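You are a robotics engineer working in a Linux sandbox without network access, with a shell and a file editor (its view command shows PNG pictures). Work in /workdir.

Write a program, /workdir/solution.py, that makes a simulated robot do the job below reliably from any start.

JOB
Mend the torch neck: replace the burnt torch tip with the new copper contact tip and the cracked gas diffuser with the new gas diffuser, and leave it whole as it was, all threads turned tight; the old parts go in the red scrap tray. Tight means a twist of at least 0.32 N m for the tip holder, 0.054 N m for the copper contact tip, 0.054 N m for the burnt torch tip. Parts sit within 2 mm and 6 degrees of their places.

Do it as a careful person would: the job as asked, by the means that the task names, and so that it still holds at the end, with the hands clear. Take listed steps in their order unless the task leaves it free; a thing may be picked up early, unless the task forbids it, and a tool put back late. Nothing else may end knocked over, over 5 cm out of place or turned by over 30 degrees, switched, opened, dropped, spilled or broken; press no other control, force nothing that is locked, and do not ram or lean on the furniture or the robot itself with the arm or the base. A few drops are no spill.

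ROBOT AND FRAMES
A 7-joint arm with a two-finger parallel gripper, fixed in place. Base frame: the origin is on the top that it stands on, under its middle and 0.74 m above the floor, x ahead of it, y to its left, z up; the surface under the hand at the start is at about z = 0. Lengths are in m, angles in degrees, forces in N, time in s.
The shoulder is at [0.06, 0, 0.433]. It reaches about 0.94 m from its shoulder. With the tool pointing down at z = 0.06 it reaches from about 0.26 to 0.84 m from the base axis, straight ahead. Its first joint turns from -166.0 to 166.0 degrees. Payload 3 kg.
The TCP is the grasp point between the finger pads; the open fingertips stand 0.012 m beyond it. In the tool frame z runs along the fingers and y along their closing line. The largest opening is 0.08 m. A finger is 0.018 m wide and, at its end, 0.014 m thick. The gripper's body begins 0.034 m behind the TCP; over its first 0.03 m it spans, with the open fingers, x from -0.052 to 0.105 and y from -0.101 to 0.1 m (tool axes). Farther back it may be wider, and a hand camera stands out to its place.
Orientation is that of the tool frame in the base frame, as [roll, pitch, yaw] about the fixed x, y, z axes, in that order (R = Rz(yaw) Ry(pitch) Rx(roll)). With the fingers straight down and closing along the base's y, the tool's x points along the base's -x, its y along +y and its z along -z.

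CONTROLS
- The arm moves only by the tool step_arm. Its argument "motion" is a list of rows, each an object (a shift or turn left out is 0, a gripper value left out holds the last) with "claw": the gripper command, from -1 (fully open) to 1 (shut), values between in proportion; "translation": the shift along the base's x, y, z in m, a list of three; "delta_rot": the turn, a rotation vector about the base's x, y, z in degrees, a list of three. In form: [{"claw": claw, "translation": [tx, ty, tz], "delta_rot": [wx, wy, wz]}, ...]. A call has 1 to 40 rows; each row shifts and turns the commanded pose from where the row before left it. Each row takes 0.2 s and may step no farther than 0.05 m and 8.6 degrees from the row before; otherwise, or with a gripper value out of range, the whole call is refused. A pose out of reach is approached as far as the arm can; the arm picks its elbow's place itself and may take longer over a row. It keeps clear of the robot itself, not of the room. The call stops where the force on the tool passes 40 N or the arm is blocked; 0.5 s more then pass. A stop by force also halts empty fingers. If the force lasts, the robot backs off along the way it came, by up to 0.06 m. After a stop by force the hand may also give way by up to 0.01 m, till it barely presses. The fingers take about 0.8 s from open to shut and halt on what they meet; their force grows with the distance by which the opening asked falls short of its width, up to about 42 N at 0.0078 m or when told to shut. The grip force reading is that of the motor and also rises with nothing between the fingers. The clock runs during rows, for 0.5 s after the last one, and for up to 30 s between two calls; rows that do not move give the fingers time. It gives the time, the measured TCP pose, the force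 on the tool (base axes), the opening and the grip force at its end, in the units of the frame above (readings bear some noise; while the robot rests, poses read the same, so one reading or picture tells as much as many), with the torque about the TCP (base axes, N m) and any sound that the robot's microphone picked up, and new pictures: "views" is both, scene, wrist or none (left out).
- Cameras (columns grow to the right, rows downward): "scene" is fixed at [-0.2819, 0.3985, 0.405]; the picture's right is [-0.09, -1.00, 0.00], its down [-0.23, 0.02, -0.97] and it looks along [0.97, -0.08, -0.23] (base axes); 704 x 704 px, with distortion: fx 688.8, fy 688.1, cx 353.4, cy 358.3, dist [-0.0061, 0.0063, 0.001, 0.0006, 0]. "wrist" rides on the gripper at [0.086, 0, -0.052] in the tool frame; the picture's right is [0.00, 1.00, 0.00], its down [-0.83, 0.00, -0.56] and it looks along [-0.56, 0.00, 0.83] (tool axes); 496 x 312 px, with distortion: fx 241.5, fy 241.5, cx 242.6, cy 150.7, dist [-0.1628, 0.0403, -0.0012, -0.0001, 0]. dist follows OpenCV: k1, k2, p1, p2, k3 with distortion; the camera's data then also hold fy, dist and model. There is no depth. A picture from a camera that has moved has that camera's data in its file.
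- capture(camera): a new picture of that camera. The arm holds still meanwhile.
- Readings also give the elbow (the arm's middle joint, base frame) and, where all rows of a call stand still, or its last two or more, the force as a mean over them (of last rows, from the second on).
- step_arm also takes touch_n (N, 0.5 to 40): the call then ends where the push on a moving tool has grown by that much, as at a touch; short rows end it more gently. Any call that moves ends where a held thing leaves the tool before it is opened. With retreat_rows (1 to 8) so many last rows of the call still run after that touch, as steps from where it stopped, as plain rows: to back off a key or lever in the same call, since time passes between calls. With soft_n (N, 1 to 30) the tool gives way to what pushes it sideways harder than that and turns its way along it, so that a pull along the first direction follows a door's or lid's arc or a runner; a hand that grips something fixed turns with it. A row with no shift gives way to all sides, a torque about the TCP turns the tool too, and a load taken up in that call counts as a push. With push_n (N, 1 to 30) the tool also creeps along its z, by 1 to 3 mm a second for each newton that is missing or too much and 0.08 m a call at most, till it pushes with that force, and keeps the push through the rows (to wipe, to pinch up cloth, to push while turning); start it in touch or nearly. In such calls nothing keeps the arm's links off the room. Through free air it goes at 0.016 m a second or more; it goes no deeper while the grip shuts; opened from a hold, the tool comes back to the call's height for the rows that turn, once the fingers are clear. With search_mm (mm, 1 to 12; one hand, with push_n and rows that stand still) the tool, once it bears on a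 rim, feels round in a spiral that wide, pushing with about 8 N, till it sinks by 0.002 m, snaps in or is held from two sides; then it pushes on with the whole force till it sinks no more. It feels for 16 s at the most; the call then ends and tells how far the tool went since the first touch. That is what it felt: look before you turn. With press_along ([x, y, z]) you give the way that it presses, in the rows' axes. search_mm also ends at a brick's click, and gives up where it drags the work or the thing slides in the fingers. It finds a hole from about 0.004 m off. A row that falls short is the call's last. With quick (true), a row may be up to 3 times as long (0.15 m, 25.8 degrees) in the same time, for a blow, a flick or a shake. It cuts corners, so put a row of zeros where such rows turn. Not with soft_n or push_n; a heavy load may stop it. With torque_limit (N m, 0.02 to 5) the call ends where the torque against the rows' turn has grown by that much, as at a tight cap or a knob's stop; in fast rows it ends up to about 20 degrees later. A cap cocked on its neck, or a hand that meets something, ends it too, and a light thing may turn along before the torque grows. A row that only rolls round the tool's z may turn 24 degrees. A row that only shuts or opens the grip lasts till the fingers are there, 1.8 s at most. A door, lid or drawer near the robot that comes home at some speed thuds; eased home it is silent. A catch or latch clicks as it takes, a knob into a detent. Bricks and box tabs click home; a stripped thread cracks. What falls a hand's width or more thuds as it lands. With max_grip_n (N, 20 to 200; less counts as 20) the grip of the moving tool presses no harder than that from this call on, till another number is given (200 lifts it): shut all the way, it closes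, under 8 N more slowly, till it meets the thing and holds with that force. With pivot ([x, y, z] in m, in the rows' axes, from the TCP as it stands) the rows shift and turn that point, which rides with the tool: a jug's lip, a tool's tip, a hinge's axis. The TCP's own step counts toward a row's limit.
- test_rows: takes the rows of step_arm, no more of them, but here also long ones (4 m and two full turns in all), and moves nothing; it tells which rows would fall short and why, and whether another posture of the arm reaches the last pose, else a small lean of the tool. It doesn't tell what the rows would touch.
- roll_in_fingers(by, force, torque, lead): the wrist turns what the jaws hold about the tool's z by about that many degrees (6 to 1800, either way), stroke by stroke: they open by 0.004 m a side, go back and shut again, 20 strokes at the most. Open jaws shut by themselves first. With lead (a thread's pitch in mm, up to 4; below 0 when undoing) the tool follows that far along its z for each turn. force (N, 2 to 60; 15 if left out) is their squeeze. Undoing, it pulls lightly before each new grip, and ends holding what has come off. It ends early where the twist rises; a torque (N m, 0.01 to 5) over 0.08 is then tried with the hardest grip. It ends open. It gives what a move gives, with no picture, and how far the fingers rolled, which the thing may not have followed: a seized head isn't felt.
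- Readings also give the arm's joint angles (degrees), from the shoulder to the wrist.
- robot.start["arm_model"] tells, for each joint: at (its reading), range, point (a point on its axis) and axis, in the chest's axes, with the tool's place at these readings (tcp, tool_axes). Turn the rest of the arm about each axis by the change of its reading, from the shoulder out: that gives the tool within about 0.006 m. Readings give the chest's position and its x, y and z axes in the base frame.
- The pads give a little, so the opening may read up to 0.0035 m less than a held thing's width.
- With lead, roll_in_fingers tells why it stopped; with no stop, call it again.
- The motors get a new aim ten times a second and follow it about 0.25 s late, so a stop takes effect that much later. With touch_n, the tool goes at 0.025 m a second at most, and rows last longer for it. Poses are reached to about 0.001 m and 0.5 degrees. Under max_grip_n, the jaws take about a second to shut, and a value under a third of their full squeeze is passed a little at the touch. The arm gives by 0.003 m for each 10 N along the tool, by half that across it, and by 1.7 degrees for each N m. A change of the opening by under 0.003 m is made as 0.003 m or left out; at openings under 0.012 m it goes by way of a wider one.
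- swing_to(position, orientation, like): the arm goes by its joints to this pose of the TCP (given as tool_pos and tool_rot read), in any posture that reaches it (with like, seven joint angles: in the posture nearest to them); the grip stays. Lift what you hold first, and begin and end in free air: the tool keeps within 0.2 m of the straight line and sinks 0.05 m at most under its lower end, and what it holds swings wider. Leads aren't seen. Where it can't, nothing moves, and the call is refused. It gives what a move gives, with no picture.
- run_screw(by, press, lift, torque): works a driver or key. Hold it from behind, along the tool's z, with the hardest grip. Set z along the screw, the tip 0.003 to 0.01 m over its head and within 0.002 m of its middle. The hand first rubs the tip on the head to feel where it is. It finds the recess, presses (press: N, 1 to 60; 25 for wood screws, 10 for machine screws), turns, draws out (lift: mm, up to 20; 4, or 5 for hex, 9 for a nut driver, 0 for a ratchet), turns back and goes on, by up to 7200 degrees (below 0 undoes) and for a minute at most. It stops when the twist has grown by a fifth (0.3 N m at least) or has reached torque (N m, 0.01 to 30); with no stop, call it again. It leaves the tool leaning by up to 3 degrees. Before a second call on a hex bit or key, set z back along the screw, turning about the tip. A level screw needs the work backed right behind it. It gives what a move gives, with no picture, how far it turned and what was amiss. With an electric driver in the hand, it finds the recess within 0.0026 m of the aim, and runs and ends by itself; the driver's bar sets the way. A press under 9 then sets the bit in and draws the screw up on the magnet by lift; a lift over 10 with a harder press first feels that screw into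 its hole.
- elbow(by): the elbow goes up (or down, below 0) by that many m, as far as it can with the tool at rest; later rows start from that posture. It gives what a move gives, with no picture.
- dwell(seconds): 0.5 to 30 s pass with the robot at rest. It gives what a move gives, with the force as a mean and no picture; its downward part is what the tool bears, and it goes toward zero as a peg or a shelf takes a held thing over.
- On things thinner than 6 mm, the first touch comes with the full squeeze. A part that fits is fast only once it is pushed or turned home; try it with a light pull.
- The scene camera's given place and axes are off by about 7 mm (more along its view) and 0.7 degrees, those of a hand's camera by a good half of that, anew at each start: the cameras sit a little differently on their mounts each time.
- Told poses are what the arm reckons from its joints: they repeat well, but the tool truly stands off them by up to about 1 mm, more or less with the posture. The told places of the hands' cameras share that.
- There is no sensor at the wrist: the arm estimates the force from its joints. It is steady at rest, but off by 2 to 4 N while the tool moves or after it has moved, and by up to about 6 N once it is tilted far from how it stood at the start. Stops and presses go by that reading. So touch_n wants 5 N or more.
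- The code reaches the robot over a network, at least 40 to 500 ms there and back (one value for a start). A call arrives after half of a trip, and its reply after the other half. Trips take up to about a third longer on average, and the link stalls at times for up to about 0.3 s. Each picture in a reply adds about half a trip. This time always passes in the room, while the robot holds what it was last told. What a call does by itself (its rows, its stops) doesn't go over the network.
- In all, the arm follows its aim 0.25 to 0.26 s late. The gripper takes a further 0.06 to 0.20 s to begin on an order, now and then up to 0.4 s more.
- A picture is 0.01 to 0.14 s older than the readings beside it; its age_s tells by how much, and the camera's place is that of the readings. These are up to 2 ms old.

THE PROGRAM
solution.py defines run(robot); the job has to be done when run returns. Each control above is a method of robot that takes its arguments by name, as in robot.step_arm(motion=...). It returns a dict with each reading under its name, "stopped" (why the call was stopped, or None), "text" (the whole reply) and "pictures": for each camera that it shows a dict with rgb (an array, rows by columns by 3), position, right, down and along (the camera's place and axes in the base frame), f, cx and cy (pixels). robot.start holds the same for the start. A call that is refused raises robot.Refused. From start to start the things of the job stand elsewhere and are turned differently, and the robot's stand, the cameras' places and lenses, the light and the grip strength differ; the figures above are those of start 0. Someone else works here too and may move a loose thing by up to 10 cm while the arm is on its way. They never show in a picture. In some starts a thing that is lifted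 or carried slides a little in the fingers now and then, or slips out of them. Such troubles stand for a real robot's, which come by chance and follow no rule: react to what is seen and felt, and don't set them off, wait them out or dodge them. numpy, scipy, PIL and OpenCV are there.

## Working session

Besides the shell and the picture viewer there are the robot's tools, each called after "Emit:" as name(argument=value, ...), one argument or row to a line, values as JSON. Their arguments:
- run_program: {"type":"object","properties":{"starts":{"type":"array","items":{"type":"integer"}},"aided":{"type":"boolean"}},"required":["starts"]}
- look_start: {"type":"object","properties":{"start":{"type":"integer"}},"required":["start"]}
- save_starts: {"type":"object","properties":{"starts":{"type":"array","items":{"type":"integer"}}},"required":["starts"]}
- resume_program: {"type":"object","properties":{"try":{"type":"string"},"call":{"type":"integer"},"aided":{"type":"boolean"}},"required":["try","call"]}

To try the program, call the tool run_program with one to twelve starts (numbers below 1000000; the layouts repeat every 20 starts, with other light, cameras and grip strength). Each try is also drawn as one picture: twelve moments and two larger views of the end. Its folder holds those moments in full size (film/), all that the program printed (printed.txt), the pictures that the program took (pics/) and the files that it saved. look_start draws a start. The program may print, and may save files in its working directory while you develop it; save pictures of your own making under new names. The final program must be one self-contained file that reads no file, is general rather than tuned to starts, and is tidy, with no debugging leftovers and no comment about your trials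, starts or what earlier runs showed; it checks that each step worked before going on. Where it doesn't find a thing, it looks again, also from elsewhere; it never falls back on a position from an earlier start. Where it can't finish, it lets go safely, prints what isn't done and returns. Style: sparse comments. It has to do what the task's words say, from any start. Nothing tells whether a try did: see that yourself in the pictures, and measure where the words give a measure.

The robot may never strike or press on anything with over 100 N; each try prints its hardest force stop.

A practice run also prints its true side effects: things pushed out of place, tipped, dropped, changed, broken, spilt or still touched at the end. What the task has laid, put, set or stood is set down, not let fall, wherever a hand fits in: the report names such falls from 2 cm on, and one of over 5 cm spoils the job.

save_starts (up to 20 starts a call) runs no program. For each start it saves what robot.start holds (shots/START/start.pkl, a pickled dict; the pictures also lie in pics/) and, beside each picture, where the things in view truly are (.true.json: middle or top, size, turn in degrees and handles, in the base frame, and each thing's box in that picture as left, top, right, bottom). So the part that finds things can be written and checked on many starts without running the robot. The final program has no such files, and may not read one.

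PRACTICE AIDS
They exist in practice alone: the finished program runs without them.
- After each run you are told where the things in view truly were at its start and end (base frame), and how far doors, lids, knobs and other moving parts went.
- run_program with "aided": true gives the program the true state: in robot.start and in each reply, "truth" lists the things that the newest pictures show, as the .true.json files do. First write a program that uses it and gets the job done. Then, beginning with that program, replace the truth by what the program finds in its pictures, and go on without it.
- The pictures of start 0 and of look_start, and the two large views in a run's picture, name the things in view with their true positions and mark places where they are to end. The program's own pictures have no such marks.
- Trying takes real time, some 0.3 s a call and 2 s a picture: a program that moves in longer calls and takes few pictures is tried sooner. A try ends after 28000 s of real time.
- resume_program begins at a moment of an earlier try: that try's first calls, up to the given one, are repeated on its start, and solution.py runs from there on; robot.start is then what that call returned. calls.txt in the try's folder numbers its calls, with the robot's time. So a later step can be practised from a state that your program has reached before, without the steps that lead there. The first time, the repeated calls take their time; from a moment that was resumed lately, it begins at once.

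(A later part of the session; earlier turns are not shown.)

```bash
cd /workdir && cat src/e_find.py src/f_eyes.py
```

```text
# ---------------------------------------------------------------- the fixed things

def torch_guesses(view):
    """Places on the bench where the picture shows a copper nozzle over a yellow block, the likeliest first."""
    places = grid(np.arange(-0.4, 0.9, 0.007), np.arange(-0.9, 0.9, 0.007), [0])
    places = places[(norm(places) > 0.3) & (norm(places) < 0.85)]
    around = heading(np.arange(0, 360, 60))

    def share(colour, radius, heights, where):
        points = np.vstack([radius * around + z * UP for z in heights])
        image = view.colour(colour) & ~view.fingers()
        return np.concatenate([view.sample(image, where[i:i + 9000, None] + points, 0).mean(1)
                               for i in range(0, len(where), 9000)] or [[]])

    score = share("yellow", 0.018, (0.016, 0.032), places)
    places, score = places[score > 0.2], score[score > 0.2]
    score = score * (share("copper", 0.009, (0.08, 0.1, 0.12, 0.13), places)
                     - share("copper", 0.035, (0.09, 0.13), places) - share("yellow", 0.009, (0.09, 0.11), places))
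    guesses = []
    for i in np.argsort(-score):
        if score[i] > 0.15 and all(norm(places[i] - other) > 0.08 for other in guesses):
            guesses.append(places[i])
    return guesses[:3]


def signed(view, mask):
    return view, np.where(view.fingers(), 0, 2.0 * mask - 1)


def find_stand(views, torch):
    maps = [signed(view, ~view.colour("bench") | (view.light < 0.6)) for view in views]
    inside = np.vstack([rectangle(0.06 - d, 0.04 - d, 0.006) for d in (0.002, 0.005)])
    outside = np.vstack([rectangle(0.06 + d, 0.04 + d, 0.004) for d in (0.002, 0.005)])
    pose, _ = match(maps, inside, outside, grid([torch[0]], [torch[1]], range(0, 180, 4)), np.array([0, 0, 4]))
    axes = turn(pose[2] * UP)
    return [Solid(at_height(torch, 0.004), (0.06, 0.04, 0.004), axes),
            Solid(at_height(torch, 0.02), (0.028, 0.019, 0.02), axes)]


def find_box(views, colour, half, torch):
    """A plainly coloured box of these half sizes near the torch, or None."""
    maps = [signed(view, view.colour(colour)) for view in views]
    inside = np.vstack([rectangle(half[0] - d, half[1] - d, half[2]) for d in (0.001, 0.004, 0.01)])
    outside = np.vstack([rectangle(half[0] + d, half[1] + d, half[2]) for d in (0.003, 0.006, 0.012)])
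    places = torch * [1, 1, 0] + grid(*[np.arange(-0.36, 0.37, 0.012)] * 2, [0])
    coloured = sum(view.sample(image, places[None] + half[2] * UP, 0)[0] > 0 for view, image in maps) > 0
    if not coloured.any():
        return None
    poses = (places[coloured][:, None] + grid([0], [0], range(0, 180, 15))).reshape(-1, 3)
    pose, score = match(maps, inside, outside, poses, np.array([0.012, 0.012, 15]))
    return Solid(at_height(pose, half[2]), half, turn(pose[2] * UP)) if score * len(maps) > 0.9 else None


def find_leaflet(views, torch):
    """The leaning leaflet and its prop; nothing if it does not show."""
    lean = turn([-28, 0, 0])
    face = lambda d: (rectangle(0.21 + d, 0.15 + d, 0, 5)[:, [0, 2, 1]] + 0.15 * UP) @ lean.T
    maps = [signed(view, cv2.medianBlur(view.colour("paper").astype(np.uint8), 3)) for view in views]
    poses = torch * [1, 1, 0] + grid(*[np.arange(-0.52, 0.53, 0.04)] * 2, range(0, 360, 12))
    poses = poses[((poses - torch)[:, :2] * heading(poses[:, 2] + 90)[:, :2]).sum(1) > 0]
    pose, score = match(maps, np.vstack([face(-0.005), face(-0.012), face(-0.04)]),
                        np.vstack([face(0.005), face(0.012), face(0.04)]), poses, np.array([0.04, 0.04, 12]), 5)
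    axes = turn(pose[2] * UP)
    if score < 0.15:
        return []
    return [Solid(at_height(pose, 0) + axes @ lean @ [0, 0.055, 0.15], (0.215, 0.06, 0.155), axes @ lean),
            Solid(at_height(pose, 0) + axes @ [0, 0.16, 0.1], (0.215, 0.05, 0.1), axes)]


# ---------------------------------------------------------------- looking

CAMERA, SIGHT = np.array([0.086, 0, -0.052]), np.array([-0.56, 0, 0.83])
NOZZLE_TOP, NOZZLE_BORE = 0.14, (0.0076, 0.0103)
BENCH_FRONT, BENCH_BACK, BENCH_SIDE = 0.355, 0.425, 0.69
PLATE_MARKS = [((0, -0.0305, PLATE_TOP), (0.036, 0.0075, 0.0002))]
PLATE_MARKS += [((x, y, 0.01), (0.0075, 0.002)) for x in (-0.048, 0.048) for y in (-0.028, 0.028)]
TRAY_FLOOR = 0.004
TRAY_SIDES = [((0, 0, -0.013), (0.075, 0.055, 0.002)),
              ((0.073, 0, 0), (0.004, 0.056, 0.015)), ((-0.073, 0, 0), (0.004, 0.056, 0.015)),
              ((0, 0.053, 0), (0.076, 0.004, 0.015)), ((0, -0.053, 0), (0.076, 0.004, 0.015))]


class Eyes:
    def __init__(self, robot, arm, parts):
        self.robot, self.arm, self.parts = robot, arm, parts
        self.fix = np.zeros(6)
        self.overviews = []
        self.torch = self.tray = self.bench = None

    def look(self):
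        picture = self.robot.capture(camera="wrist")["pictures"]["wrist"]
        return View(picture, self.fix, (self.arm.place, self.arm.axes, self.arm.width))

    def look_down(self, place, beyond, pitch):
        way = bearing(place - self.arm.model.points[0])
        for less in (0, 0.04, 0.08):
            if self.arm.go(at_height(place + (beyond - less) * heading(way), 0.36), tool_axes(way, pitch)):
                return [self.look()]
        return []

    def look_at(self, target, nearest, earlier=(), ignore=(), steep=False):
        """Takes a picture of target from an open side unlike the earlier ones; None if there is none."""
        arm = self.arm
        yaw, pitch, distance = grid(range(0, 360, 20), (15, 0, 30, -15), nearest + np.array([0, 0.03, 0.07, 0.13, 0.2])).T
        axes = np.array([tool_axes(*angles) for angles in zip(yaw, pitch)])
        sights = axes @ SIGHT
        places = target - distance[:, None] * sights - axes @ CAMERA
        room, gaps = arm.ease(places, axes)
        gaps = np.minimum(gaps, clearance(fingers_at(places, axes, arm.width), arm.obstacles()))
        rays = target - np.linspace(0.03, distance, 30, axis=1)[..., None] * sights[:, None]
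        open_view = clearance(np.dstack([rays, 0 * rays[..., 0]]), arm.obstacles(("bench", *ignore)), 0.025)
        cost = (20 * distance + np.abs(pitch - 10) / 60 + 150 * (0.025 - open_view) + 5 / np.maximum(room, 1)
                + np.abs(wrap(yaw - bearing(arm.axes[:, 0]))) / 150 + steep * np.abs(pitch - 30) / 8)
        for view in earlier:
            cost += 3 * np.maximum(0, 1 - norm(sights - unit(target - view.place)) / 0.5)
        some = np.flatnonzero((room > 5) & (gaps > 0.012) & (open_view > 0.003))
        for i in some[np.argsort(cost[some])][:12]:
            if arm.go(places[i], axes[i]):
                return self.look()
        return None

    def find_torch(self):
        """Looks out from near the base till two pictures agree on a place, then checks that from above."""
        guesses = torch_guesses(View(self.robot.start["pictures"]["scene"]))
        first = bearing(guesses[0] if guesses else self.arm.place)
        for way in first + np.array([0, 25, -25, 50, -50, 80, -80, 110, -110]):
            if not self.arm.go(at_height(0.36 * heading(way), 0.38), tool_axes(way + 180)):
                continue
            fresh = torch_guesses(self.look())
            for place in fresh:
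                agreed = any(norm(place - other) < 0.06 for other in guesses)
                for view in self.look_down(place, -0.04, 12) if agreed else []:
                    top, score = find_ring(view, at_height(place, NOZZLE_TOP), *NOZZLE_BORE, 0.05)
                    if score > 0.2:
                        return top, view
            guesses += fresh
        raise Failed("the torch was not found")

    def survey(self):
        """Finds the torch and what stands round it, and the error of the hand camera's mount."""
        arm = self.arm
        arm.solids["unseen"] = [Solid((0, 0, 0), (3, 3, 0.28))]
        if arm.place[2] < 0.36:
            arm.move(at_height(arm.place, 0.36), step=0.03)
        top, view = self.find_torch()
        self.torch = at_height(top, 0)
        self.overviews = [view] + self.look_down(top, 0.06, 30) + self.look_down(top, 0.16, 40)
        self.map_fixed_things([])
        del arm.solids["unseen"]
        arm.solids["neck"] = [post(top, 0.02, 0, NOZZLE_TOP + 0.003)]
        self.map_fixed_things(self.calibrate())

    def map_fixed_things(self, close_views):
        solids = self.arm.solids
        rack = find_box(self.overviews, "blue", (0.053, 0.015, 0.008), self.torch)
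        solids["rack"] = [rack] if rack else []
        solids["leaflet"] = find_leaflet(self.overviews, self.torch) or solids.get("leaflet", [])
        solids["stand"] = find_stand(self.overviews + close_views, self.torch)
        self.map_tray(self.overviews)
        if solids["leaflet"]:
            back = solids["leaflet"][0].centre - self.torch
        else:
            back = np.cross(self.tray.centre - self.torch, UP) if self.tray else self.torch
        axes = solids["stand"][0].axes
        axes = axes if axes[:, 1] @ back > 0 else axes @ turn(180 * UP)
        self.bench = Solid(self.torch + axes @ [0, (BENCH_BACK - BENCH_FRONT) / 2, 0],
                           (BENCH_SIDE, (BENCH_BACK + BENCH_FRONT) / 2, 0.3), axes)
        solids["wall"] = [Solid(self.torch + axes @ [0, BENCH_BACK + 0.2, 0.6], (1.2, 0.2, 0.6), axes)]

    def floor(self, place):
        """The height of what lies under a place."""
        if self.tray and self.tray.distance(at_height(place, 0.015)) < 0:
            return TRAY_FLOOR
        return max([0.0] + [solid.high[2] for name in ("stand", "rack") for solid in self.arm.solids[name]
                            if solid.distance(at_height(place, solid.centre[2])) < 0])

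    def map_tray(self, views):
        tray = find_box(views, "red", (0.075, 0.055, 0.015), self.torch)
        if tray:
            self.tray = tray
            self.arm.solids["tray"] = [Solid(tray.centre + tray.axes @ shift, half, tray.axes)
                                       for shift, half in TRAY_SIDES]
        return tray is not None

    def locate_tray(self):
        for target in self.search_places(self.tray.centre if self.tray else self.torch):
            view = self.look_at(target, 0.3, ignore=("neck", "stand", "tray"))
            if view and self.map_tray([view]) and self.shows_tray(view):
                return
        raise Failed("the scrap tray was not found")

    def shows_tray(self, view):
        held = carried(self.arm.load, self.arm.place[None], self.arm.axes[None])[0, :, :3]
        free = ~view.fingers(12) & ~view.cover([held] if self.arm.holding else [], 6)
        expected, red = view.cover([self.tray.corners]) & free, view.colour("red") & free
        log("tray", expected.sum(), (red & expected).sum() / max(1, expected.sum()), (red & ~widen(expected, 8)).sum() / max(1, expected.sum()))
        return (red & expected).sum() > 0.7 * expected.sum() and (red & ~widen(expected, 8)).sum() < 0.08 * expected.sum()

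    def search_places(self, last):
        ring = [self.torch + reach * heading(bearing(self.torch) + angle)
                for reach in (0.18, 0.32) for angle in range(0, 360, 60)]
        places = [at_height(last, 0)] + sorted([self.torch] + ring, key=lambda place: norm(place - last))
        return [place for place in places if 0.25 < norm(place) < 0.92 and self.bench.distance(place) < 0]

    def calibrate(self):
        top = at_height(self.torch, NOZZLE_TOP)
        seen = []
        for yaw, pitch, *offset in ((0, 0, 0, 0.05, -0.11), (0, 0, 0, 0, -0.03), (270, 0, 0, 0, -0.03),
                                    (270, 0, 0, -0.05, -0.11), (225, -20, 0, 0, -0.04), (180, 0, 0, 0, -0.03),
                                    (180, 0, -0.04, 0.06, -0.1), (135, 25, 0.03, 0, -0.04), (90, 0, 0, -0.06, -0.1),
                                    (90, 0, 0, 0, -0.03)):
            axes = tool_axes(bearing(top) + yaw, pitch)
            if self.arm.go(top + axes @ offset, axes):
                view = self.look()
                edge = trace_bore(view, find_ring(view, top, *NOZZLE_BORE, 0.02)[0], NOZZLE_BORE[0])
                if edge is not None:
                    seen.append((view, edge))
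        self.fix, top, misfit = fit_mount(seen, top, NOZZLE_BORE[0]) if len(seen) > 4 else (self.fix, top, np.inf)
        if misfit > 0.8:
            raise Failed("the torch's place could not be measured")
        self.torch = at_height(top, 0)
        views = [view for view, _ in seen]
        for view in views + self.overviews:
            view.correct(self.fix)
        return views

    def shown(self, part, view):
        """The pixels that look like the part, those where other things hide or mimic it, and how it stands out."""
        unlike = [other.name for other in self.parts if other is part or other.colour != part.colour]
        solids = self.arm.obstacles(("bench", "stand", "tray", "rack", *unlike))
        hidden = view.fingers() | view.cover([solid.corners for solid in solids], 2)
        hidden |= view.colour("yellow") | view.colour("blue") | widen(view.colour("red"), 2)
        if part.colour == "copper":
            return view.colour("copper") & ~hidden, hidden, view.copper / (view.light + 0.5)
        plate, block = self.arm.solids["stand"]
        hidden |= widen(view.tan > 0.55, 3) | view.cover([s.corners for s in [block] + self.arm.solids["rack"]], 3)
        if part.colour == "brown":
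            return view.colour("brown") & ~hidden, hidden, view.tan
        marks = [Solid(place, half).corners for place, half in PLATE_MARKS]
        hidden |= view.cover([self.torch + mark @ self.bench.axes.T for mark in marks], 2)
        on_plate = view.cover([plate.corners], 3)
        plain = np.median(view.light[on_plate & ~hidden]) if (on_plate & ~hidden).any() else 1
        contrast = np.where(on_plate, 0.12 * (view.light / plain - 1), cv2.GaussianBlur(view.warm, (0, 0), 1.0))
        white = (contrast > 0.065) & (view.warm > 0.04) & (view.warm < 0.28) & (view.blue > -0.25) & (view.light > 0.25)
        return white & ~hidden, hidden, contrast

    def spot(self, part, views):
        """Places where the pictures show something of the part's colour and size, the likeliest first."""
        found = []
        for view in views:
            mask, hidden, _ = self.shown(part, view)
            ground = view.colour("bench") | view.cover([self.arm.solids["stand"][0].corners])
            for blob in blobs(mask, 12):
                rows, columns = np.nonzero(blob)
                place = view.on_plane(view.straight([columns.mean(), rows.mean()]), 0.5 * (part.half + part.radius) * UP)[0]
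                size = len(rows) * view.pixel_size(place) ** 2 / (4 * part.half * part.radius)
                around = widen(blob, 7) & ~widen(blob, 3) & ~hidden
                if (0.15 < size < 2.2 and 0.2 < norm(place) < 0.95 and self.bench.distance(place) < 0
                        and ground[around].sum() > 0.55 * around.sum() > 0):
                    found.append((place, min(size, 0.7)))
        votes = [sum(weight for other, weight in found if norm(other - place) < 0.03) + own for place, own in found]
        places = []
        for i in np.argsort(votes)[::-1]:
            if all(norm(found[i][0] - other) > 0.03 for other in places):
                places.append(found[i][0])
        return places

    def spot_in_tray(self, part):
        """Where something as dark and as thick as an old part shows in the tray, or None."""
        view = self.look_at(self.tray.centre, 0.17, ignore=("tray", *[other.name for other in self.parts]), steep=True)
        if view is None:
            return None
        inside = view.cover([self.arm.solids["tray"][0].corners]) & ~view.fingers()
        dark = (inside & (view.warm < 0.7) & (view.warm > 0.1) & (view.light < 0.8)).astype(np.uint8)
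        cv2.fillPoly(dark, cv2.findContours(dark, cv2.RETR_EXTERNAL, cv2.CHAIN_APPROX_SIMPLE)[0], 1)
        _, depth, _, pixel = cv2.minMaxLoc(cv2.distanceTransform(dark, cv2.DIST_L2, 5))
        place = view.on_plane(view.straight(pixel), (TRAY_FLOOR + part.radius) * UP)[0]
        log("in tray", part.name, place, depth * view.pixel_size(place) / part.radius)
        return place if depth * view.pixel_size(place) > 0.72 * part.radius else None

    def rims(self, part, views, centre):
        seen = []
        for view in views:
            mask, hidden, contrast = self.shown(part, view)
            reach = np.hypot(part.half, part.radius) + 0.008
            near = view.cover([post(centre, reach, max(0, centre[2] - reach), centre[2] + reach).corners])
            seen.append((view, outline(view, mask & near, contrast, hidden | ~near)))
        return [(view, rim) for view, rim in seen if rim is not None]

    def bores(self, part, views, top, within):
        """The middle of an upright part's bore near top, or None."""
        seen = []
        for view in views:
            centre, score = find_ring(view, top, *part.bore, within)
            edge = trace_bore(view, centre, part.bore[0]) if score > 0.2 else None
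            if edge is not None:
                seen.append((view, edge))
                guess = centre
        if len(seen) < min(2, len(views)):
            return None
        centre, misfit = fit_bore(seen, guess, part.bore[0], rise=0.004 if len(seen) > 1 else 0)
        return centre if misfit < 0.7 else None

    def fit(self, part, views, guess):
        """Sets the part's pose from close pictures, if they agree on one."""
        top = at_height(guess, self.floor(guess) + 2 * part.half)
        top = self.bores(part, views, top, 0.012 + part.half / 2) if part.bore else None
        if top is not None and top[2] > 2 * part.half - 0.004:
            part.centre, part.axis, part.end_known = at_height(top, max(top[2] - part.half, part.half)), UP, True
            return True
        seen = self.rims(part, views, guess)
        if len(seen) < 2:
            return False
        spread = seen[0][0].on_plane(seen[0][1], guess)
        longest = np.linalg.svd(spread - spread.mean(0), full_matrices=False)[2][0]
        starts = [(guess, turn(angle * UP) @ longest) for angle in ((0, 45, 90, 135) if part.symmetric else (0, 90))]
        starts.append((at_height(guess, part.half), UP))
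        centre, axis, misfit = min((part.fit(seen, *start) for start in starts), key=lambda fit: fit[2])
        if not part.symmetric:
            evidence = sum(np.log(part.fit([one], centre, -axis, True)[2] / part.fit([one], centre, axis, True)[2])
                           for one in seen)
            centre, axis, misfit = part.fit(seen, centre, axis if evidence > 0 else -axis)
            part.end_known = abs(evidence) > 0.6

        upright = abs(axis[2]) > 0.7
        plane = UP if upright else 1 - UP
        height = self.floor(centre) + (part.half if upright else part.radius)
        resting = part.fit(seen, at_height(centre, height), unit(axis * plane), True)
        clear = part.colour == "copper"
        log("fit", centre, axis, misfit, "resting", *resting)
        if resting[2] < misfit + (0.1 if clear else 0.25):
            centre, axis, misfit = at_height(resting[0], height), unit(resting[1] * plane), resting[2]
        if misfit > (0.9 if clear else 1.25) or not -0.004 < np.vstack(part.pieces(centre, axis))[:, 2].min() < 0.045:
            return False
        part.centre, part.axis = centre, UP if part.symmetric and axis[2] < -0.99 else axis
        return True

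    def measure(self, part, guess):
        """Goes round the part for close pictures, following it if it rolls; False if it is not there."""
        tried, views, misses = [], [], 0
        while misses < (3 if views else 2) and len(tried) < 9:
            self.arm.solids[part.name] = [post(guess, part.half + 0.005, 0, 2 * part.half if part.bore else 0.02)]
            view = self.look_at(guess, 0.105 + part.half, tried[-4:], (part.name,))
            if view is None:
                break
            tried.append(view)
            place = min(self.spot(part, [view]), key=lambda place: norm(place - guess), default=None)
            if place is None:
                misses += 1
                continue
            if norm((place - guess)[:2]) > 0.012 + part.half / 2:
                views = []
            views.append(view)
            guess = place if len(views) == 1 else (guess + place) / 2
            if len(views) >= 3 and self.fit(part, views[-3:], guess):
                self.arm.solids[part.name] = [part.solid()]
                return True
        del self.arm.solids[part.name]
        return False

    def locate(self, part):
        """Measures a loose part where it was last seen, or else searches the bench for it."""
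        if self.arm.width < 0.06:
            self.arm.open_to(0.07)
        if part.name in self.arm.solids and self.measure(part, part.centre):
            return
        for target in self.search_places(self.torch if part.centre is None else part.centre):
            view = self.look_at(target, 0.3, ignore=("neck", "stand"))
            for guess in self.spot(part, [view] if view else [])[:2]:
                if self.measure(part, guess):
                    return
        raise Failed(f"the {part.name} was not found")

    def still_there(self, part):
        """Looks from where the hand is; how far the part lies from where it was measured, or None."""
        view = self.look()
        if part.upright and part.bore:
            top = self.bores(part, [view], part.centre + part.half * UP, 0.01)
            return None if top is None else at_height(top - part.centre, 0)
        seen = self.rims(part, [view], part.centre)
        if not seen:
            return None
        centre, axis, misfit = part.fit(seen, part.centre, part.axis, True)
        return at_height(centre - part.centre, 0) if misfit < 1.3 and norm(axis - part.axis) < 0.2 else None

    def top_end_error(self, part, centre):
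        """How far across the line of sight the held part's top end shows from where it would, upright at centre."""
        view = self.look()
        expected = view.cover(part.pieces(centre, UP))
        near, tint = widen(expected, 30), view.warm - view.blue
        patches = blobs(near & (tint > np.median(tint[near & ~widen(expected, 15)]) + 0.25), 100, 2)
        patch = max(patches, key=lambda patch: (patch & expected).sum(), default=None)
        if patch is None:
            return np.inf
        upward = unit(view.pixels(centre + 0.01 * UP) - view.pixels(centre))[::-1]
        ends = [(np.argwhere(mask) @ upward).max() for mask in (patch, expected)]
        log("top end", (ends[0] - ends[1]) * view.pixel_size(centre + part.half * UP))
        return abs(ends[0] - ends[1]) * view.pixel_size(centre + part.half * UP)

    def free_spots(self, part):
        """Places on bare bench with room for the hand, the handiest first."""
        places = self.torch + grid(*[np.arange(-0.3, 0.31, 0.02)] * 2, [0])
        places = places[(norm(places) > 0.36) & (norm(places) < 0.74) & (self.bench.distance(places) < -0.13)]
        disc = np.vstack([reach * heading(np.arange(0, 360, 45)) for reach in (0.02, 0.05)])
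        bare = np.max([view.sample(view.colour("bench") & ~view.fingers(), places[:, None] + disc, 0)
                       for view in self.overviews], 0).mean(1) > 0.95
        balls = np.stack([np.column_stack([places + height * UP, 0 * places[:, 0]]) for height in (0.02, 0.1)], 1)
        gaps = clearance(balls, self.arm.obstacles(("bench", part.name)), 0.13)
        outward = (places - self.torch) @ unit(self.torch)
        cost = 3 * (0.13 - gaps) + 0.5 * norm(places - self.torch) + 0.3 * np.abs(norm(places) - 0.52)
        cost += np.maximum(0, 0.13 - np.abs(outward)) if part.half > 0.03 else 0
        some = np.flatnonzero(bare & (gaps > 0.04))
        return places[some[np.argsort(cost[some])]]
```

```bash
cd /workdir && cat src/g_job.py src/dbg.py src/inj.py sm.sh; cat t9.py lk.py
```

```text
# ---------------------------------------------------------------- handling

HOLDER_TOP, TIP_TOP, TIP_IN_MOUTH = 0.108, 0.138, 0.124
PITCH = 1.25
SPINS = np.arange(0, 360, 10)
TRIES = 5


class Job:
    def __init__(self, robot):
        self.robot, self.arm = robot, Arm(robot)
        self.nozzle = Part("nozzle", "copper", NOZZLE_SHAPE, 0.101, 0.019, NOZZLE_BORE)
        self.old_tip = Part("burnt tip", "brown", TIP_SHAPE, 0.119, 0.007)
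        self.new_tip = Part("new tip", "copper", TIP_SHAPE, 0.119, 0.007)
        self.old_diffuser = Part("cracked diffuser", "brown", DIFFUSER_SHAPE, 0.0965, 0.004)
        self.new_diffuser = Part("new diffuser", "white", DIFFUSER_SHAPE, 0.0965, 0.004, (0.007, 0.0105))
        self.holder = Part("tip holder", "brass", [[(-0.0045, 0.0085), (0.0045, 0.0085)]], 0.0825, 0.009)
        self.parts = [self.nozzle, self.old_tip, self.old_diffuser, self.new_diffuser, self.new_tip]
        self.eyes = Eyes(robot, self.arm, self.parts)
        self.grasp = None
        self.doubts = []

    def on_torch(self, height):
        return at_height(self.eyes.torch, height)

    def note(self, part, centre, axis=UP):
        part.centre, part.axis = centre, axis
        self.arm.solids[part.name] = [part.solid()]

    def at_torch(self, part):
        return part.centre is not None and norm((part.centre - self.eyes.torch)[:2]) < 0.012

    def lies_beside(self, other, part):
        return (other.name in self.arm.solids and not self.at_torch(other) and other.colour != "brown"
                and norm(other.centre - part.centre) < 0.035 + other.half + part.half)

    def hover(self, options):
        """Brings the fingers over the first grasp that there is a way to."""
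        for grasp in itertools.islice(options, 12):
            if abs(self.arm.width - grasp.opening) > 0.002:
                self.arm.open_to(grasp.opening)
            if self.arm.go(grasp.place + grasp.rise, grasp.axes, then=[grasp.place]):
                return grasp
        return None

    def descend(self, place, axes, slow=0.006, beyond=0.0, within=0.0005):
        """Comes straight down to place, the last of it by feel; gives the height left."""
        arm = self.arm
        arm.settle(at_height(place, arm.place[2]), axes, max(within, 0.0012))
        if arm.place[2] > place[2] + slow + 0.002 and arm.line(place + slow * UP, axes, 0.005, touch_n=10):
            return arm.place[2] - place[2]
        arm.settle(place + slow * UP, axes, within)
        arm.line(place - beyond * UP, axes, 0.001, touch_n=6)
        return arm.place[2] - place[2]

    def close_on(self, grasp):
        arm, part = self.arm, grasp.part
        if self.descend(grasp.place, grasp.axes) < 0.002:
            width = arm.shut(200)
            if -0.004 < width - 2 * part.radius < (0.003 if grasp.square else 0.07):
                self.hold(grasp)
                return True
        self.let_go(grasp)
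        return False

    def hold(self, grasp):
        self.arm.solids.pop(grasp.part.name, None)
        self.arm.load, self.grasp = grasp.balls(), grasp

    def let_go(self, grasp):
        self.arm.open_to(grasp.opening)
        self.arm.move(self.arm.place + grasp.rise)

    def release(self, grasp, centre=None):
        """Leaves the part where the hand has it, or upright at centre, and lifts the fingers clear."""
        arm = self.arm
        if centre is None:
            self.note(grasp.part, arm.place + arm.axes @ grasp.offset, arm.axes @ grasp.along)
        else:
            self.note(grasp.part, centre)
        self.let_go(Grasp(grasp.part, arm.place, arm.axes, grasp.opening))

    def choose(self, places, axes, costs=0.0, opening=None):
        """Of these poses, those that the arm takes with ease and where the fingers can open, the best first."""
        room, gaps = self.arm.ease(places, axes)
        if opening:
            fingers = fingers_at(places + 0.01 * UP, axes, opening)
            gaps = np.minimum(gaps, clearance(fingers, self.arm.obstacles(("bench",))))
        costs = (costs + 30 / np.maximum(room, 1) + 0.03 / np.maximum(gaps, 0.001)
                 + norm(turn_between(self.arm.axes, axes)) / 150)
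        return [(places[i], axes[i]) for i in np.argsort(costs) if room[i] > 5 and gaps[i] > 0.005]

    def carry(self, poses, above):
        for place, axes in poses[:15]:
            if self.arm.go(place + above * UP, axes, then=[place]):
                return place, axes
        raise Failed("there was no clear way for the hand")

    def put_down(self, grasp, place, axes):
        self.descend(place, axes, slow=0.012, beyond=0.01, within=0.002)
        self.release(grasp)

    def resting(self, grasp, spot):
        """The tool poses that set the held part on a spot the way it stood or lay."""
        part = grasp.part
        if part.upright:
            return grasp.poses(spot + part.half * UP, part.axis, SPINS)
        return grasp.poses(spot + part.radius * UP, unit(part.axis * [1, 1, 0]), SPINS)

    def set_aside(self, grasp):
        poses = []
        for spot in self.eyes.free_spots(grasp.part)[:40:4]:
            places, axes = self.resting(grasp, spot)
            poses += self.choose(places, axes, np.abs(wrap(bearing(axes[:, :, 0]) - bearing(-spot))) / 30)[:3]
        self.put_down(grasp, *self.carry(poses, 0.035))

    def nudge(self, part):
        arm = self.arm
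        arm.shut(200)
        for begin, end, axes in nudges(arm, part):
            if arm.go(begin + 0.02 * UP, axes, then=[begin, end]):
                if self.descend(begin, axes) < 0.003:
                    arm.line(end, axes, 0.003, touch_n=10)
                self.note(part, part.centre + at_height(arm.place - begin, 0) * 0.8, part.axis)
                arm.move(arm.place + 0.02 * UP - 0.003 * unit(end - begin))
                return
        raise Failed(f"the {part.name} lies where the hand cannot get at it")

    def take(self, part, suits=lambda grasp: True):
        """Picks a loose part up by a grasp that suits, first moving it to free bench if there is none."""
        for _ in range(2 * TRIES):
            self.eyes.locate(part)
            for other in self.parts:
                if other is not part and self.lies_beside(other, part):
                    self.eyes.measure(other, other.centre)
            options = grasps(self.arm, part)
            good = self.hover(grasp for grasp in options[:300] if suits(grasp))
            grasp = good or self.hover(iter(options))
            if grasp is None:
                self.nudge(part)
                continue
            shift = self.eyes.still_there(part)
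            if shift is None or norm(shift) > 0.004:
                continue
            if norm(shift) < 0.002:
                grasp.place = grasp.place + 0.5 * shift
            if self.close_on(grasp):
                self.arm.move(self.arm.place + grasp.rise)
                if good:
                    return grasp
                self.set_aside(grasp)
        raise Failed(f"the {part.name} could not be picked up")

    def grip_on_torch(self, part):
        """Shuts the fingers on a part that sits on the torch; None if it is not there."""
        on_neck = [other.name for other in self.parts if self.at_torch(other)]
        grasp = self.hover(grasp for grasp in grasps(self.arm, part, ("neck", *on_neck)) if grasp.along[2] < -0.999)
        if grasp is None:
            raise Failed(f"the hand cannot get at the {part.name} on the torch")
        if self.close_on(grasp):
            return grasp
        self.arm.solids.pop(part.name, None)
        part.centre = None
        return None

    def roll(self, by, **options):
        self.arm.load = np.zeros((0, 4))
        return self.arm.read(self.robot.roll_in_fingers(by=by, **options), 1)["stopped"] or ""

    def unscrew(self, grasp):
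        arm, part = self.arm, grasp.part
        for _ in range(TRIES):
            free = "come off" in self.roll(-900, force=40, lead=-PITCH)
            part.centre = arm.place - part.hold * UP
            grasp = Grasp(part, arm.place, arm.axes, grasp.opening)
            self.hold(grasp)
            arm.shut(200)
            if free:
                return grasp
        arm.load = np.zeros((0, 4))
        raise Failed(f"the {part.name} did not come off its thread")

    def tighten(self, torques, times, by, **options):
        """Turns the gripped part till it has taken one of the torques so many times running."""
        streak = 0
        for torque in torques:
            streak = streak + 1 if "twist" in self.roll(by, torque=torque, **options) else 0
            if streak == times:
                return True
        return False

    def lift_off(self, grasp):
        arm, part = self.arm, grasp.part
        height = (TIP_TOP if part is self.nozzle else HOLDER_TOP) + part.half + 0.014
        arm.line(arm.place + 0.012 * UP, step=0.002)
        arm.move(at_height(arm.place, max(arm.place[2], height - (arm.axes @ grasp.offset)[2])), step=0.006)

    def take_off(self, part):
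        """Takes a part off the torch; None if it is not there."""
        if not self.at_torch(part):
            return None
        grasp = self.grip_on_torch(part)
        if grasp:
            grasp = self.unscrew(grasp) if part.shape is TIP_SHAPE else grasp
            self.lift_off(grasp)
        return grasp

    def persist(self, step, part):
        """Does a step with a part, beginning anew whenever the part slips or does not go on."""
        for _ in range(TRIES):
            try:
                return step(part)
            except Dropped:
                print(f"The {part.name} slipped from the fingers.")
                log("DROPPED", part.name)
                part.centre = self.arm.place + self.arm.axes @ self.grasp.offset
                if self.at_torch(part):
                    self.note(part, self.on_torch(part.seat + 0.003))
                self.arm.move(self.arm.place + 0.04 * UP)
                self.robot.dwell(seconds=8)
            except Again as why:
                log("AGAIN", why)
                print(f"Trying again: {why}.")
        raise Failed(f"it did not work with the {part.name} in {TRIES} tries")

    def scrap(self, part):
        grasp = self.take_off(part)
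        if grasp is None:
            place = self.eyes.spot_in_tray(part)
            if place is not None:
                return self.note(part, place)
        self.bring_to_tray(grasp or self.take(part))
        if self.eyes.spot_in_tray(part) is None:
            raise Again(f"the {part.name} does not show in the tray")

    def bring_to_tray(self, grasp):
        for attempt in range(TRIES):
            if attempt or self.eyes.tray is None:
                self.eyes.locate_tray()
            tray, poses = self.eyes.tray, []
            spots = at_height(tray.centre, TRAY_FLOOR) + grid((-0.03, 0.03, 0), (0, -0.02, 0.02), [0]) @ tray.axes.T
            for spot in spots:
                if clearance(np.array([[*spot, 0.035]]), self.arm.obstacles(("bench", "tray"))) > 0:
                    poses += self.choose(*self.resting(grasp, spot), opening=grasp.opening)[:3]
            place, axes = self.carry(poses, 0.045)
            if self.eyes.shows_tray(self.eyes.look()):
                return self.put_down(grasp, place, axes)
        raise Failed("the scrap tray was not where it was seen")

    def mount(self, part, neck_top, rest, entered):
        """Fetches a part and lowers it onto the torch till entered holds for the height left to rest."""
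        arm = self.arm
        grasp = self.take_off(part) or self.take(part, self.mountable)
        above = neck_top + part.half + 0.014 - rest
        place, axes = self.carry(self.choose(*grasp.poses(self.on_torch(rest), UP, SPINS)), above)
        left = self.descend(place, axes, slow=above - 0.006, beyond=0.004, within=0.0004)
        log("mount left", left)
        if arm.reply["stopped"] and not entered(left):
            arm.press(8, 3, search_mm=4)
            left = arm.place[2] - place[2]
            log("after search", left)
        if arm.reply["stopped"] and entered(left):
            return grasp
        self.lift_off(grasp)
        self.set_aside(grasp)
        raise Again(f"the {part.name} did not go onto the torch")

    def mountable(self, grasp):
        part = grasp.part
        return (grasp.square and part.end_known
                and len(self.choose(*grasp.poses(self.on_torch(part.seat + 0.005), UP, SPINS))) > 2)

    def stands_at(self, height, push=0):
        """Touches the torch's top with shut fingers, after a push if one is given; whether it is at height."""
        arm = self.arm
        arm.shut(200)
        axes = np.array([tool_axes(yaw) for yaw in SPINS])
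        place, axes = self.carry(self.choose(np.tile(self.on_torch(height + FINGER_END), (len(axes), 1)), axes), 0.03)
        left = self.descend(place, axes, slow=0.024, beyond=0.004, within=0.001)
        if push:
            arm.press(push, 12)
            arm.press(2, 4)
            left = arm.place[2] - place[2]
        arm.move(place + 0.03 * UP)
        log("felt", height, left)
        return -0.002 < left < 0.0022

    # The steps

    def prepare(self):
        self.eyes.survey()
        torch = self.eyes.torch
        self.arm.solids["neck"] = [post(torch, 0.011, 0.04, 0.078), post(torch, 0.0098, 0.078, 0.087),
                                   post(torch, 0.007, 0.087, HOLDER_TOP)]
        for part in (self.nozzle, self.old_tip, self.old_diffuser):
            self.note(part, self.on_torch(part.seat))
        for part in (self.new_tip, self.new_diffuser):
            for guess in self.eyes.spot(part, self.eyes.overviews)[:1]:
                self.note(part, guess)

    def remove_nozzle(self, part):
        grasp = self.take_off(part)
        if grasp:
            self.set_aside(grasp)
        else:
            self.eyes.locate(part)

    def tighten_holder(self, part):
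        part.centre = self.on_torch(part.seat)
        grasp = self.grip_on_torch(part)
        if grasp is None:
            raise Again("the tip holder was not gripped")
        tight = self.tighten((0.4, 0.38, 0.36, 0.34), 1, 240, force=40)
        self.let_go(grasp)
        if not tight:
            self.doubts.append("the tip holder did not take the twist of a tight thread")

    def fit_diffuser(self, part):
        grasp = self.mount(part, HOLDER_TOP, part.seat, lambda left: left < 0.012)
        self.release(grasp, self.on_torch(part.seat))
        if not self.stands_at(HOLDER_TOP) and not self.stands_at(HOLDER_TOP, 10):
            raise Again("the new diffuser is not down on its seat")

    def fit_tip(self, part):
        standing = self.on_torch(TIP_IN_MOUTH)

        def in_mouth(left):
            return "sank" in self.arm.reply["stopped"] and self.eyes.top_end_error(part, standing) < 0.003

        self.release(self.mount(part, HOLDER_TOP, TIP_IN_MOUTH, in_mouth), standing)
        grasp = self.grip_on_torch(part)
        if grasp is None:
            raise Again("the new tip did not stay in the holder")
        tight = self.tighten((0.1, 0.1, 0.09, 0.09, 0.082, 0.082, 0.07, 0.07), 2, 900, force=15, lead=PITCH)
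        self.release(grasp, self.on_torch(part.seat))
        if not (tight and self.stands_at(TIP_TOP)):
            self.set_aside(self.take_off(part) or self.take(part))
            raise Again("the new tip did not screw home")

    def fit_nozzle(self, part):
        grasp = self.mount(part, TIP_TOP, part.seat, lambda left: left < 0.028)
        any("snap" in self.arm.press(force) for force in (12, 22, 30))
        self.arm.press(20, 3)
        self.arm.press(2, 4)
        self.release(grasp, self.on_torch(part.seat))
        if not self.stands_at(NOZZLE_TOP) and not self.stands_at(NOZZLE_TOP, 30):
            raise Again("the nozzle is not home")

    def steps(self):
        return [(self.remove_nozzle, self.nozzle), (self.scrap, self.old_tip), (self.scrap, self.old_diffuser),
                (self.tighten_holder, self.holder), (self.fit_diffuser, self.new_diffuser), (self.fit_tip, self.new_tip),
                (self.fit_nozzle, self.nozzle)]


def run(robot):
    job = Job(robot)
    job.prepare()
    for step, part in job.steps():
        log("=====", step.__name__)
        job.persist(step, part)
    job.arm.move(job.arm.place + 0.08 * UP, step=0.03)
    print(job.doubts)


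import pickle, time, builtins, sys
_log=open('log.txt','w',buffering=1)
def log(*a):
    with np.printoptions(precision=4,suppress=True): builtins.print(*[round(x,4) if isinstance(x,float) else x for x in a],file=_log)
_SHORT={'copper contact tip':'TIP','new gas diffuser':'DIF','copper torch nozzle':'NOZ','burnt torch tip':'otip','cracked gas diffuser':'odif'}
_PART={'new tip':'copper contact tip','new diffuser':'new gas diffuser','nozzle':'copper torch nozzle','burnt tip':'burnt torch tip','cracked diffuser':'cracked gas diffuser'}
_last={}; _job=[None]; _calls=[0]
def tr(r):
    j=_job[0]
    for t in r.get('truth',[]):
        s='%s yaw %s tilt %s'%(t.get('centre'),t.get('yaw'),t.get('tilt'))
        if _last.get(t['name'])!=s and 'centre' in t:
            _last[t['name']]=s
            if j and j.arm.holding and j.grasp and _PART.get(j.grasp.part.name)==t['name'] and 'tool_rot' in r:
                R=Rotation.from_euler('xyz',r['tool_rot'],degrees=True).as_matrix()
                s+=' inhand err %s'%np.round(1000*((np.array(t['centre'])-r['tool_pos'])@R-j.grasp.offset),1)
            log('     TRUE',_SHORT.get(t['name'],t['name']),s)
_read=Arm.read
def read(self,r,trust):
    skip=("joints allow a turn about the tool's z of",'mean force','t','tool_pos','tool_rot','wrist_force','torque','width','grip_force','joint angles','elbow','chest position','chest axes','stops so far')
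    extra=[l.replace('the force on the tool changed by as much as was asked','TOUCH').split('; the commanded pose')[0][:260] for l in r['text'].split('\n') if l.split(':')[0] not in skip]
    f=sys._getframe(1); names=[]
    while f and len(names)<7 and f.f_code.co_name!='persist': names.append(f.f_code.co_name); f=f.f_back
    log('  .%d'%_calls[0],'>'.join(n for n in names[::-1] if n not in('send','line','<genexpr>','new','stay'))[-26:],'t',r['t'],r['tool_pos'],[round(a) for a in r['tool_rot']],'F',r['wrist_force'],'w',r['width'],*extra)
    tr(r)
    return _read(self,r,trust)
Arm.read=read
_n=[0]
def look(self):
    r=self.robot.capture(camera="wrist"); tr(r); _n[0]+=1; log('  look',_n[0],[round(q) for q in self.arm.joints])
    g=_job[0].grasp if self.arm.holding else None
    pickle.dump((r['pictures']['wrist'],self.fix,(self.arm.place,self.arm.axes,self.arm.width),r.get('truth'),self.eyes_state(),g and (g.part.name,g.offset,g.along)),open('look%03d.pkl'%_n[0],'wb'))
    return View(r["pictures"]["wrist"], self.fix, (self.arm.place, self.arm.axes, self.arm.width))
Eyes.look=look
Eyes.eyes_state=lambda self:(self.torch,{k:[(s.centre,s.half,s.axes) for s in g] for k,g in self.arm.solids.items()})
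def _wrap(cls,name,show):
    old=getattr(cls,name)
    def new(self,*a,**k):
        t0=time.time(); r=old(self,*a,**k)
        with np.printoptions(precision=4,suppress=True): log(' >',name,show(self,a,r),'%.1fs'%(time.time()-t0))
        return r
    setattr(cls,name,new)
_wrap(Eyes,'measure',lambda s,a,r:'%s %s %s %s end %s'%(a[0].name,r,a[0].centre,a[0].axis,a[0].end_known))
_wrap(Eyes,'still_there',lambda s,a,r:str(r))
_wrap(Eyes,'survey',lambda s,a,r:'%s %s'%(s.torch,s.fix))
_wrap(Job,'hover',lambda s,a,r:r and '%s off %s along %s open %.3f'%(r.part.name,r.offset,r.along,r.opening))
class _Robot:
    def __init__(s,r): s._r=r
    def __getattr__(s,k):
        v=getattr(s._r,k)
        if k in('start','Refused'): return v
        def call(*a,**kw):
            _calls[0]+=1
            return v(*a,**kw)
        return call
_init=Job.__init__
def _jinit(self,robot): _init(self,_Robot(robot)); _job[0]=self
Job.__init__=_jinit

INJECT={'burnt tip':[0.12,0.3],'cracked diffuser':[0.05,0.35]}
_send=Arm.send
def send(self,places,axes,trust=0.4,**o):
    j=_job[0]; f=sys._getframe(1)
    if self.holding and f.f_code.co_name=='go' and f.f_back.f_code.co_name=='carry' and INJECT.get(j.grasp.part.name):
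        k=max(1,int(round(len(places)*INJECT[j.grasp.part.name].pop(0))))
        _send(self,places[:k],axes[:k],trust)
        log('INJECT',j.grasp.part.name)
        self.open_to(0.035); self.shut(200)
        raise Dropped
    return _send(self,places,axes,trust,**o)
Arm.send=send
_steps=Job.steps
Job.steps=lambda self:_steps(self)[:3]
#!/bin/bash
# summary of run logs
for d in "$@"; do echo "## $d"; grep -E "^(=====|DROPPED|AGAIN|INJECT|mount|after|felt|top end| > measure| > still)|rolled|heard|passed its|blocked|left the tool" $d/log.txt | sed -E 's/\[[^]]*\] \[[^]]*\] F \[[^]]*\] //; s/stopped: the twist at the wrist rose to the torque asked for/TWIST/; s/stopped: it has come off its thread and is still held/OFF/; s/ end True//; s/fingers rolled: //; s/strokes: [0-9]+//; s/ > (measure|still_there) /@/; s/=====/\n/; s/[0-9.]+s$//' | tr '\n' '|' | sed -E 's/\|\|/\n/g; s/  +/ /g'; echo; grep -E "inhand err" $d/log.txt | python3 -c "
import sys,re
last=None
for l in sys.stdin:
    e=[float(x) for x in re.findall(r'-?[\d.]+',l.split('err')[1])]
    if max(map(abs,e))>2.4 and (last is None or max(abs(a-b) for a,b in zip(e,last))>2): print('SLIDE',l.strip())
    last=e"; done
from lk import *
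import sys
NAMES={'burnt tip':'burnt torch tip','cracked diffuser':'cracked gas diffuser','new diffuser':'new gas diffuser','new tip':'copper contact tip','nozzle':'copper torch nozzle'}
def mk(v):
    P=[Part("nozzle", "copper", NOZZLE_SHAPE, 0.101, 0.019, NOZZLE_BORE),Part("burnt tip", "brown", TIP_SHAPE, 0.119, 0.007),Part("new tip", "copper", TIP_SHAPE, 0.119, 0.007),Part("cracked diffuser", "brown", DIFFUSER_SHAPE, 0.0965, 0.004),Part("new diffuser", "white", DIFFUSER_SHAPE, 0.0965, 0.004, (0.007, 0.0105))]
    e=eyes_for(v); e.parts=P; S=e.arm.solids
    if not isinstance(S.get('rack'),list): S['rack']=[]
    ax=S['stand'][0].axes; ax=ax if ax[:,1]@(S['leaflet'][0].centre-e.torch)>0 else ax@turn(180*UP)
    e.bench=Solid(e.torch + ax @ [0, (BENCH_BACK - BENCH_FRONT) / 2, 0],(BENCH_SIDE, (BENCH_BACK + BENCH_FRONT) / 2, 0.3), ax)
    t=S['tray'][0]; e.tray=Solid(at_height(t.centre,.015),(0.075, 0.055, 0.015),t.axes)
    return e,{p.name:p for p in P}
def test(run,ns,name,far=None):
    vs=[L(run,n) for n in ns]; e,P=mk(vs[-1]); p=P[name]; T=[v.truth[NAMES[name]] for v in vs if NAMES[name] in v.truth][-1]
    c=np.array(T['centre']); print(run,name,c,T['yaw'],T['tilt'])
    print('  spots',[[int(1000*norm((q-c)[:2])) for q in e.spot(p,[v])] for v in vs+([L(run,far)] if far else [])])
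    g=[min(e.spot(p,[v]),key=lambda q:norm(q-c),default=c) for v in vs]
    if e.fit(p,vs,np.mean(g,0)): print('  err',1000*(p.centre-c),p.axis,bearing(p.axis).round())
    else: print('  NO FIT')
if __name__=='__main__':
    test('017_start8',(16,17,18),'burnt tip',15); test('017_start9',(17,18,19),'burnt tip',16); test('016_start6',(16,17,18),'burnt tip',15); test('016_start7',(16,17,18),'burnt tip',15)
    test('018_start11',(17,18,19),'cracked diffuser',16); test('014_start2',(24,25,26),'new tip'); test('014_start2',(37,38,39),'nozzle',36); test('014_start2',(17,18,19),'new diffuser')
import pickle, numpy as np, cv2, sys
src=''.join(open('src/%s.py'%n).read() for n in ('a_geom','b_arm','c_see','d_hand','e_find','f_eyes','g_job'))
exec(src); log=print
np.set_printoptions(precision=4,suppress=True)
def L(run,n):
    d=pickle.load(open('runs/%s/look%03d.pkl'%(run,n),'rb'))
    v=View(d[0],d[1],d[2]); v.rgb=np.array(d[0]['rgb']).astype(np.uint8); v.truth={t['name']:t for t in d[3] or []}; v.state=d[4]; v.held=d[5] if len(d)>5 else None
    return v
def sheet(ims,cols=3,name='v/a.png',scale=1):
    h,w=ims[0].shape[:2]
    ims=list(ims)+[np.zeros_like(ims[0])]*(-len(ims)%cols)
    m=np.vstack([np.hstack(ims[i:i+cols]) for i in range(0,len(ims),cols)])
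    if scale!=1: m=cv2.resize(m,None,fx=scale,fy=scale,interpolation=cv2.INTER_CUBIC)
    cv2.imwrite(name,m[...,::-1])
def eyes_for(v):
    e=Eyes.__new__(Eyes); a=Arm.__new__(Arm); e.arm=a; e.torch=v.state[0]; e.fix=np.zeros(6)
    a.solids={k:[Solid(*s) for s in g] for k,g in v.state[1].items()}
    return e
```

```bash
cd /workdir; ls runs | tail -40; cat src/exp2.py
```

```text
002_start0
003_start0
004_start0
006_start0
007_start0
008_start0
009_start0
010_start18
011_start1
011_start10
011_start2
011_start3
011_start4
011_start5
011_start6
011_start7
011_start8
011_start9
012_start0
012_start11
012_start12
012_start13
012_start14
012_start15
012_start16
012_start17
012_start19
013_start2
014_start0
014_start2
015_start1
015_start3
015_start4
015_start5
016_start6
016_start7
017_start8
017_start9
018_start10
018_start11

def run(robot):
    job=Job(robot); job.prepare(); a=job.arm; e=job.eyes
    job.persist(job.remove_nozzle,job.nozzle)
    B=e.bench.axes
    def views(part,c,n=3):
        a.open_to(0.07); t=[]
        a.solids[part.name]=[post(c,0.025,0,0.03)]
        e.look_at(c,0.3,ignore=("neck","stand",part.name))
        for i in range(n):
            v=e.look_at(c,0.105+part.half,t,(part.name,))
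            if v: t.append(v)
    def truth(name):
        r=robot.capture(camera='scene'); 
        for t in r['truth']:
            if t['name']==name: return np.array(t['centre'])
    g=job.take_off(job.old_tip)
    job.bring_to_tray(g); g=job.take_off(job.old_diffuser)
    job.set_aside(g); log('### dif on bench'); views(job.old_diffuser,job.old_diffuser.centre)
    for part in (job.old_diffuser,job.new_diffuser):
        if part is job.new_diffuser: g=job.take(part)
        else:
            job.note(part,part.centre); g=job.hover(iter(grasps(a,part))); job.close_on(g); a.move(a.place+0.04*UP)
        c=e.free_spots(part)[0]
        pl,ax=g.poses(c+0.03*UP,unit(g.axes[:,0]+0.45*UP),SPINS)
        pl,ax=job.carry(job.choose(pl,ax) or job.choose(pl+0.03*UP,ax),0.02); a.line(pl); a.open_to(0.04); a.move(a.place+0.06*UP); robot.dwell(seconds=12)
        e.look_at(c,0.3); c=np.array([float(x) for x in _last[_PART[part.name]].split(']')[0][1:].split(',')])
        log('### lying',part.name); views(part,c,4)
```

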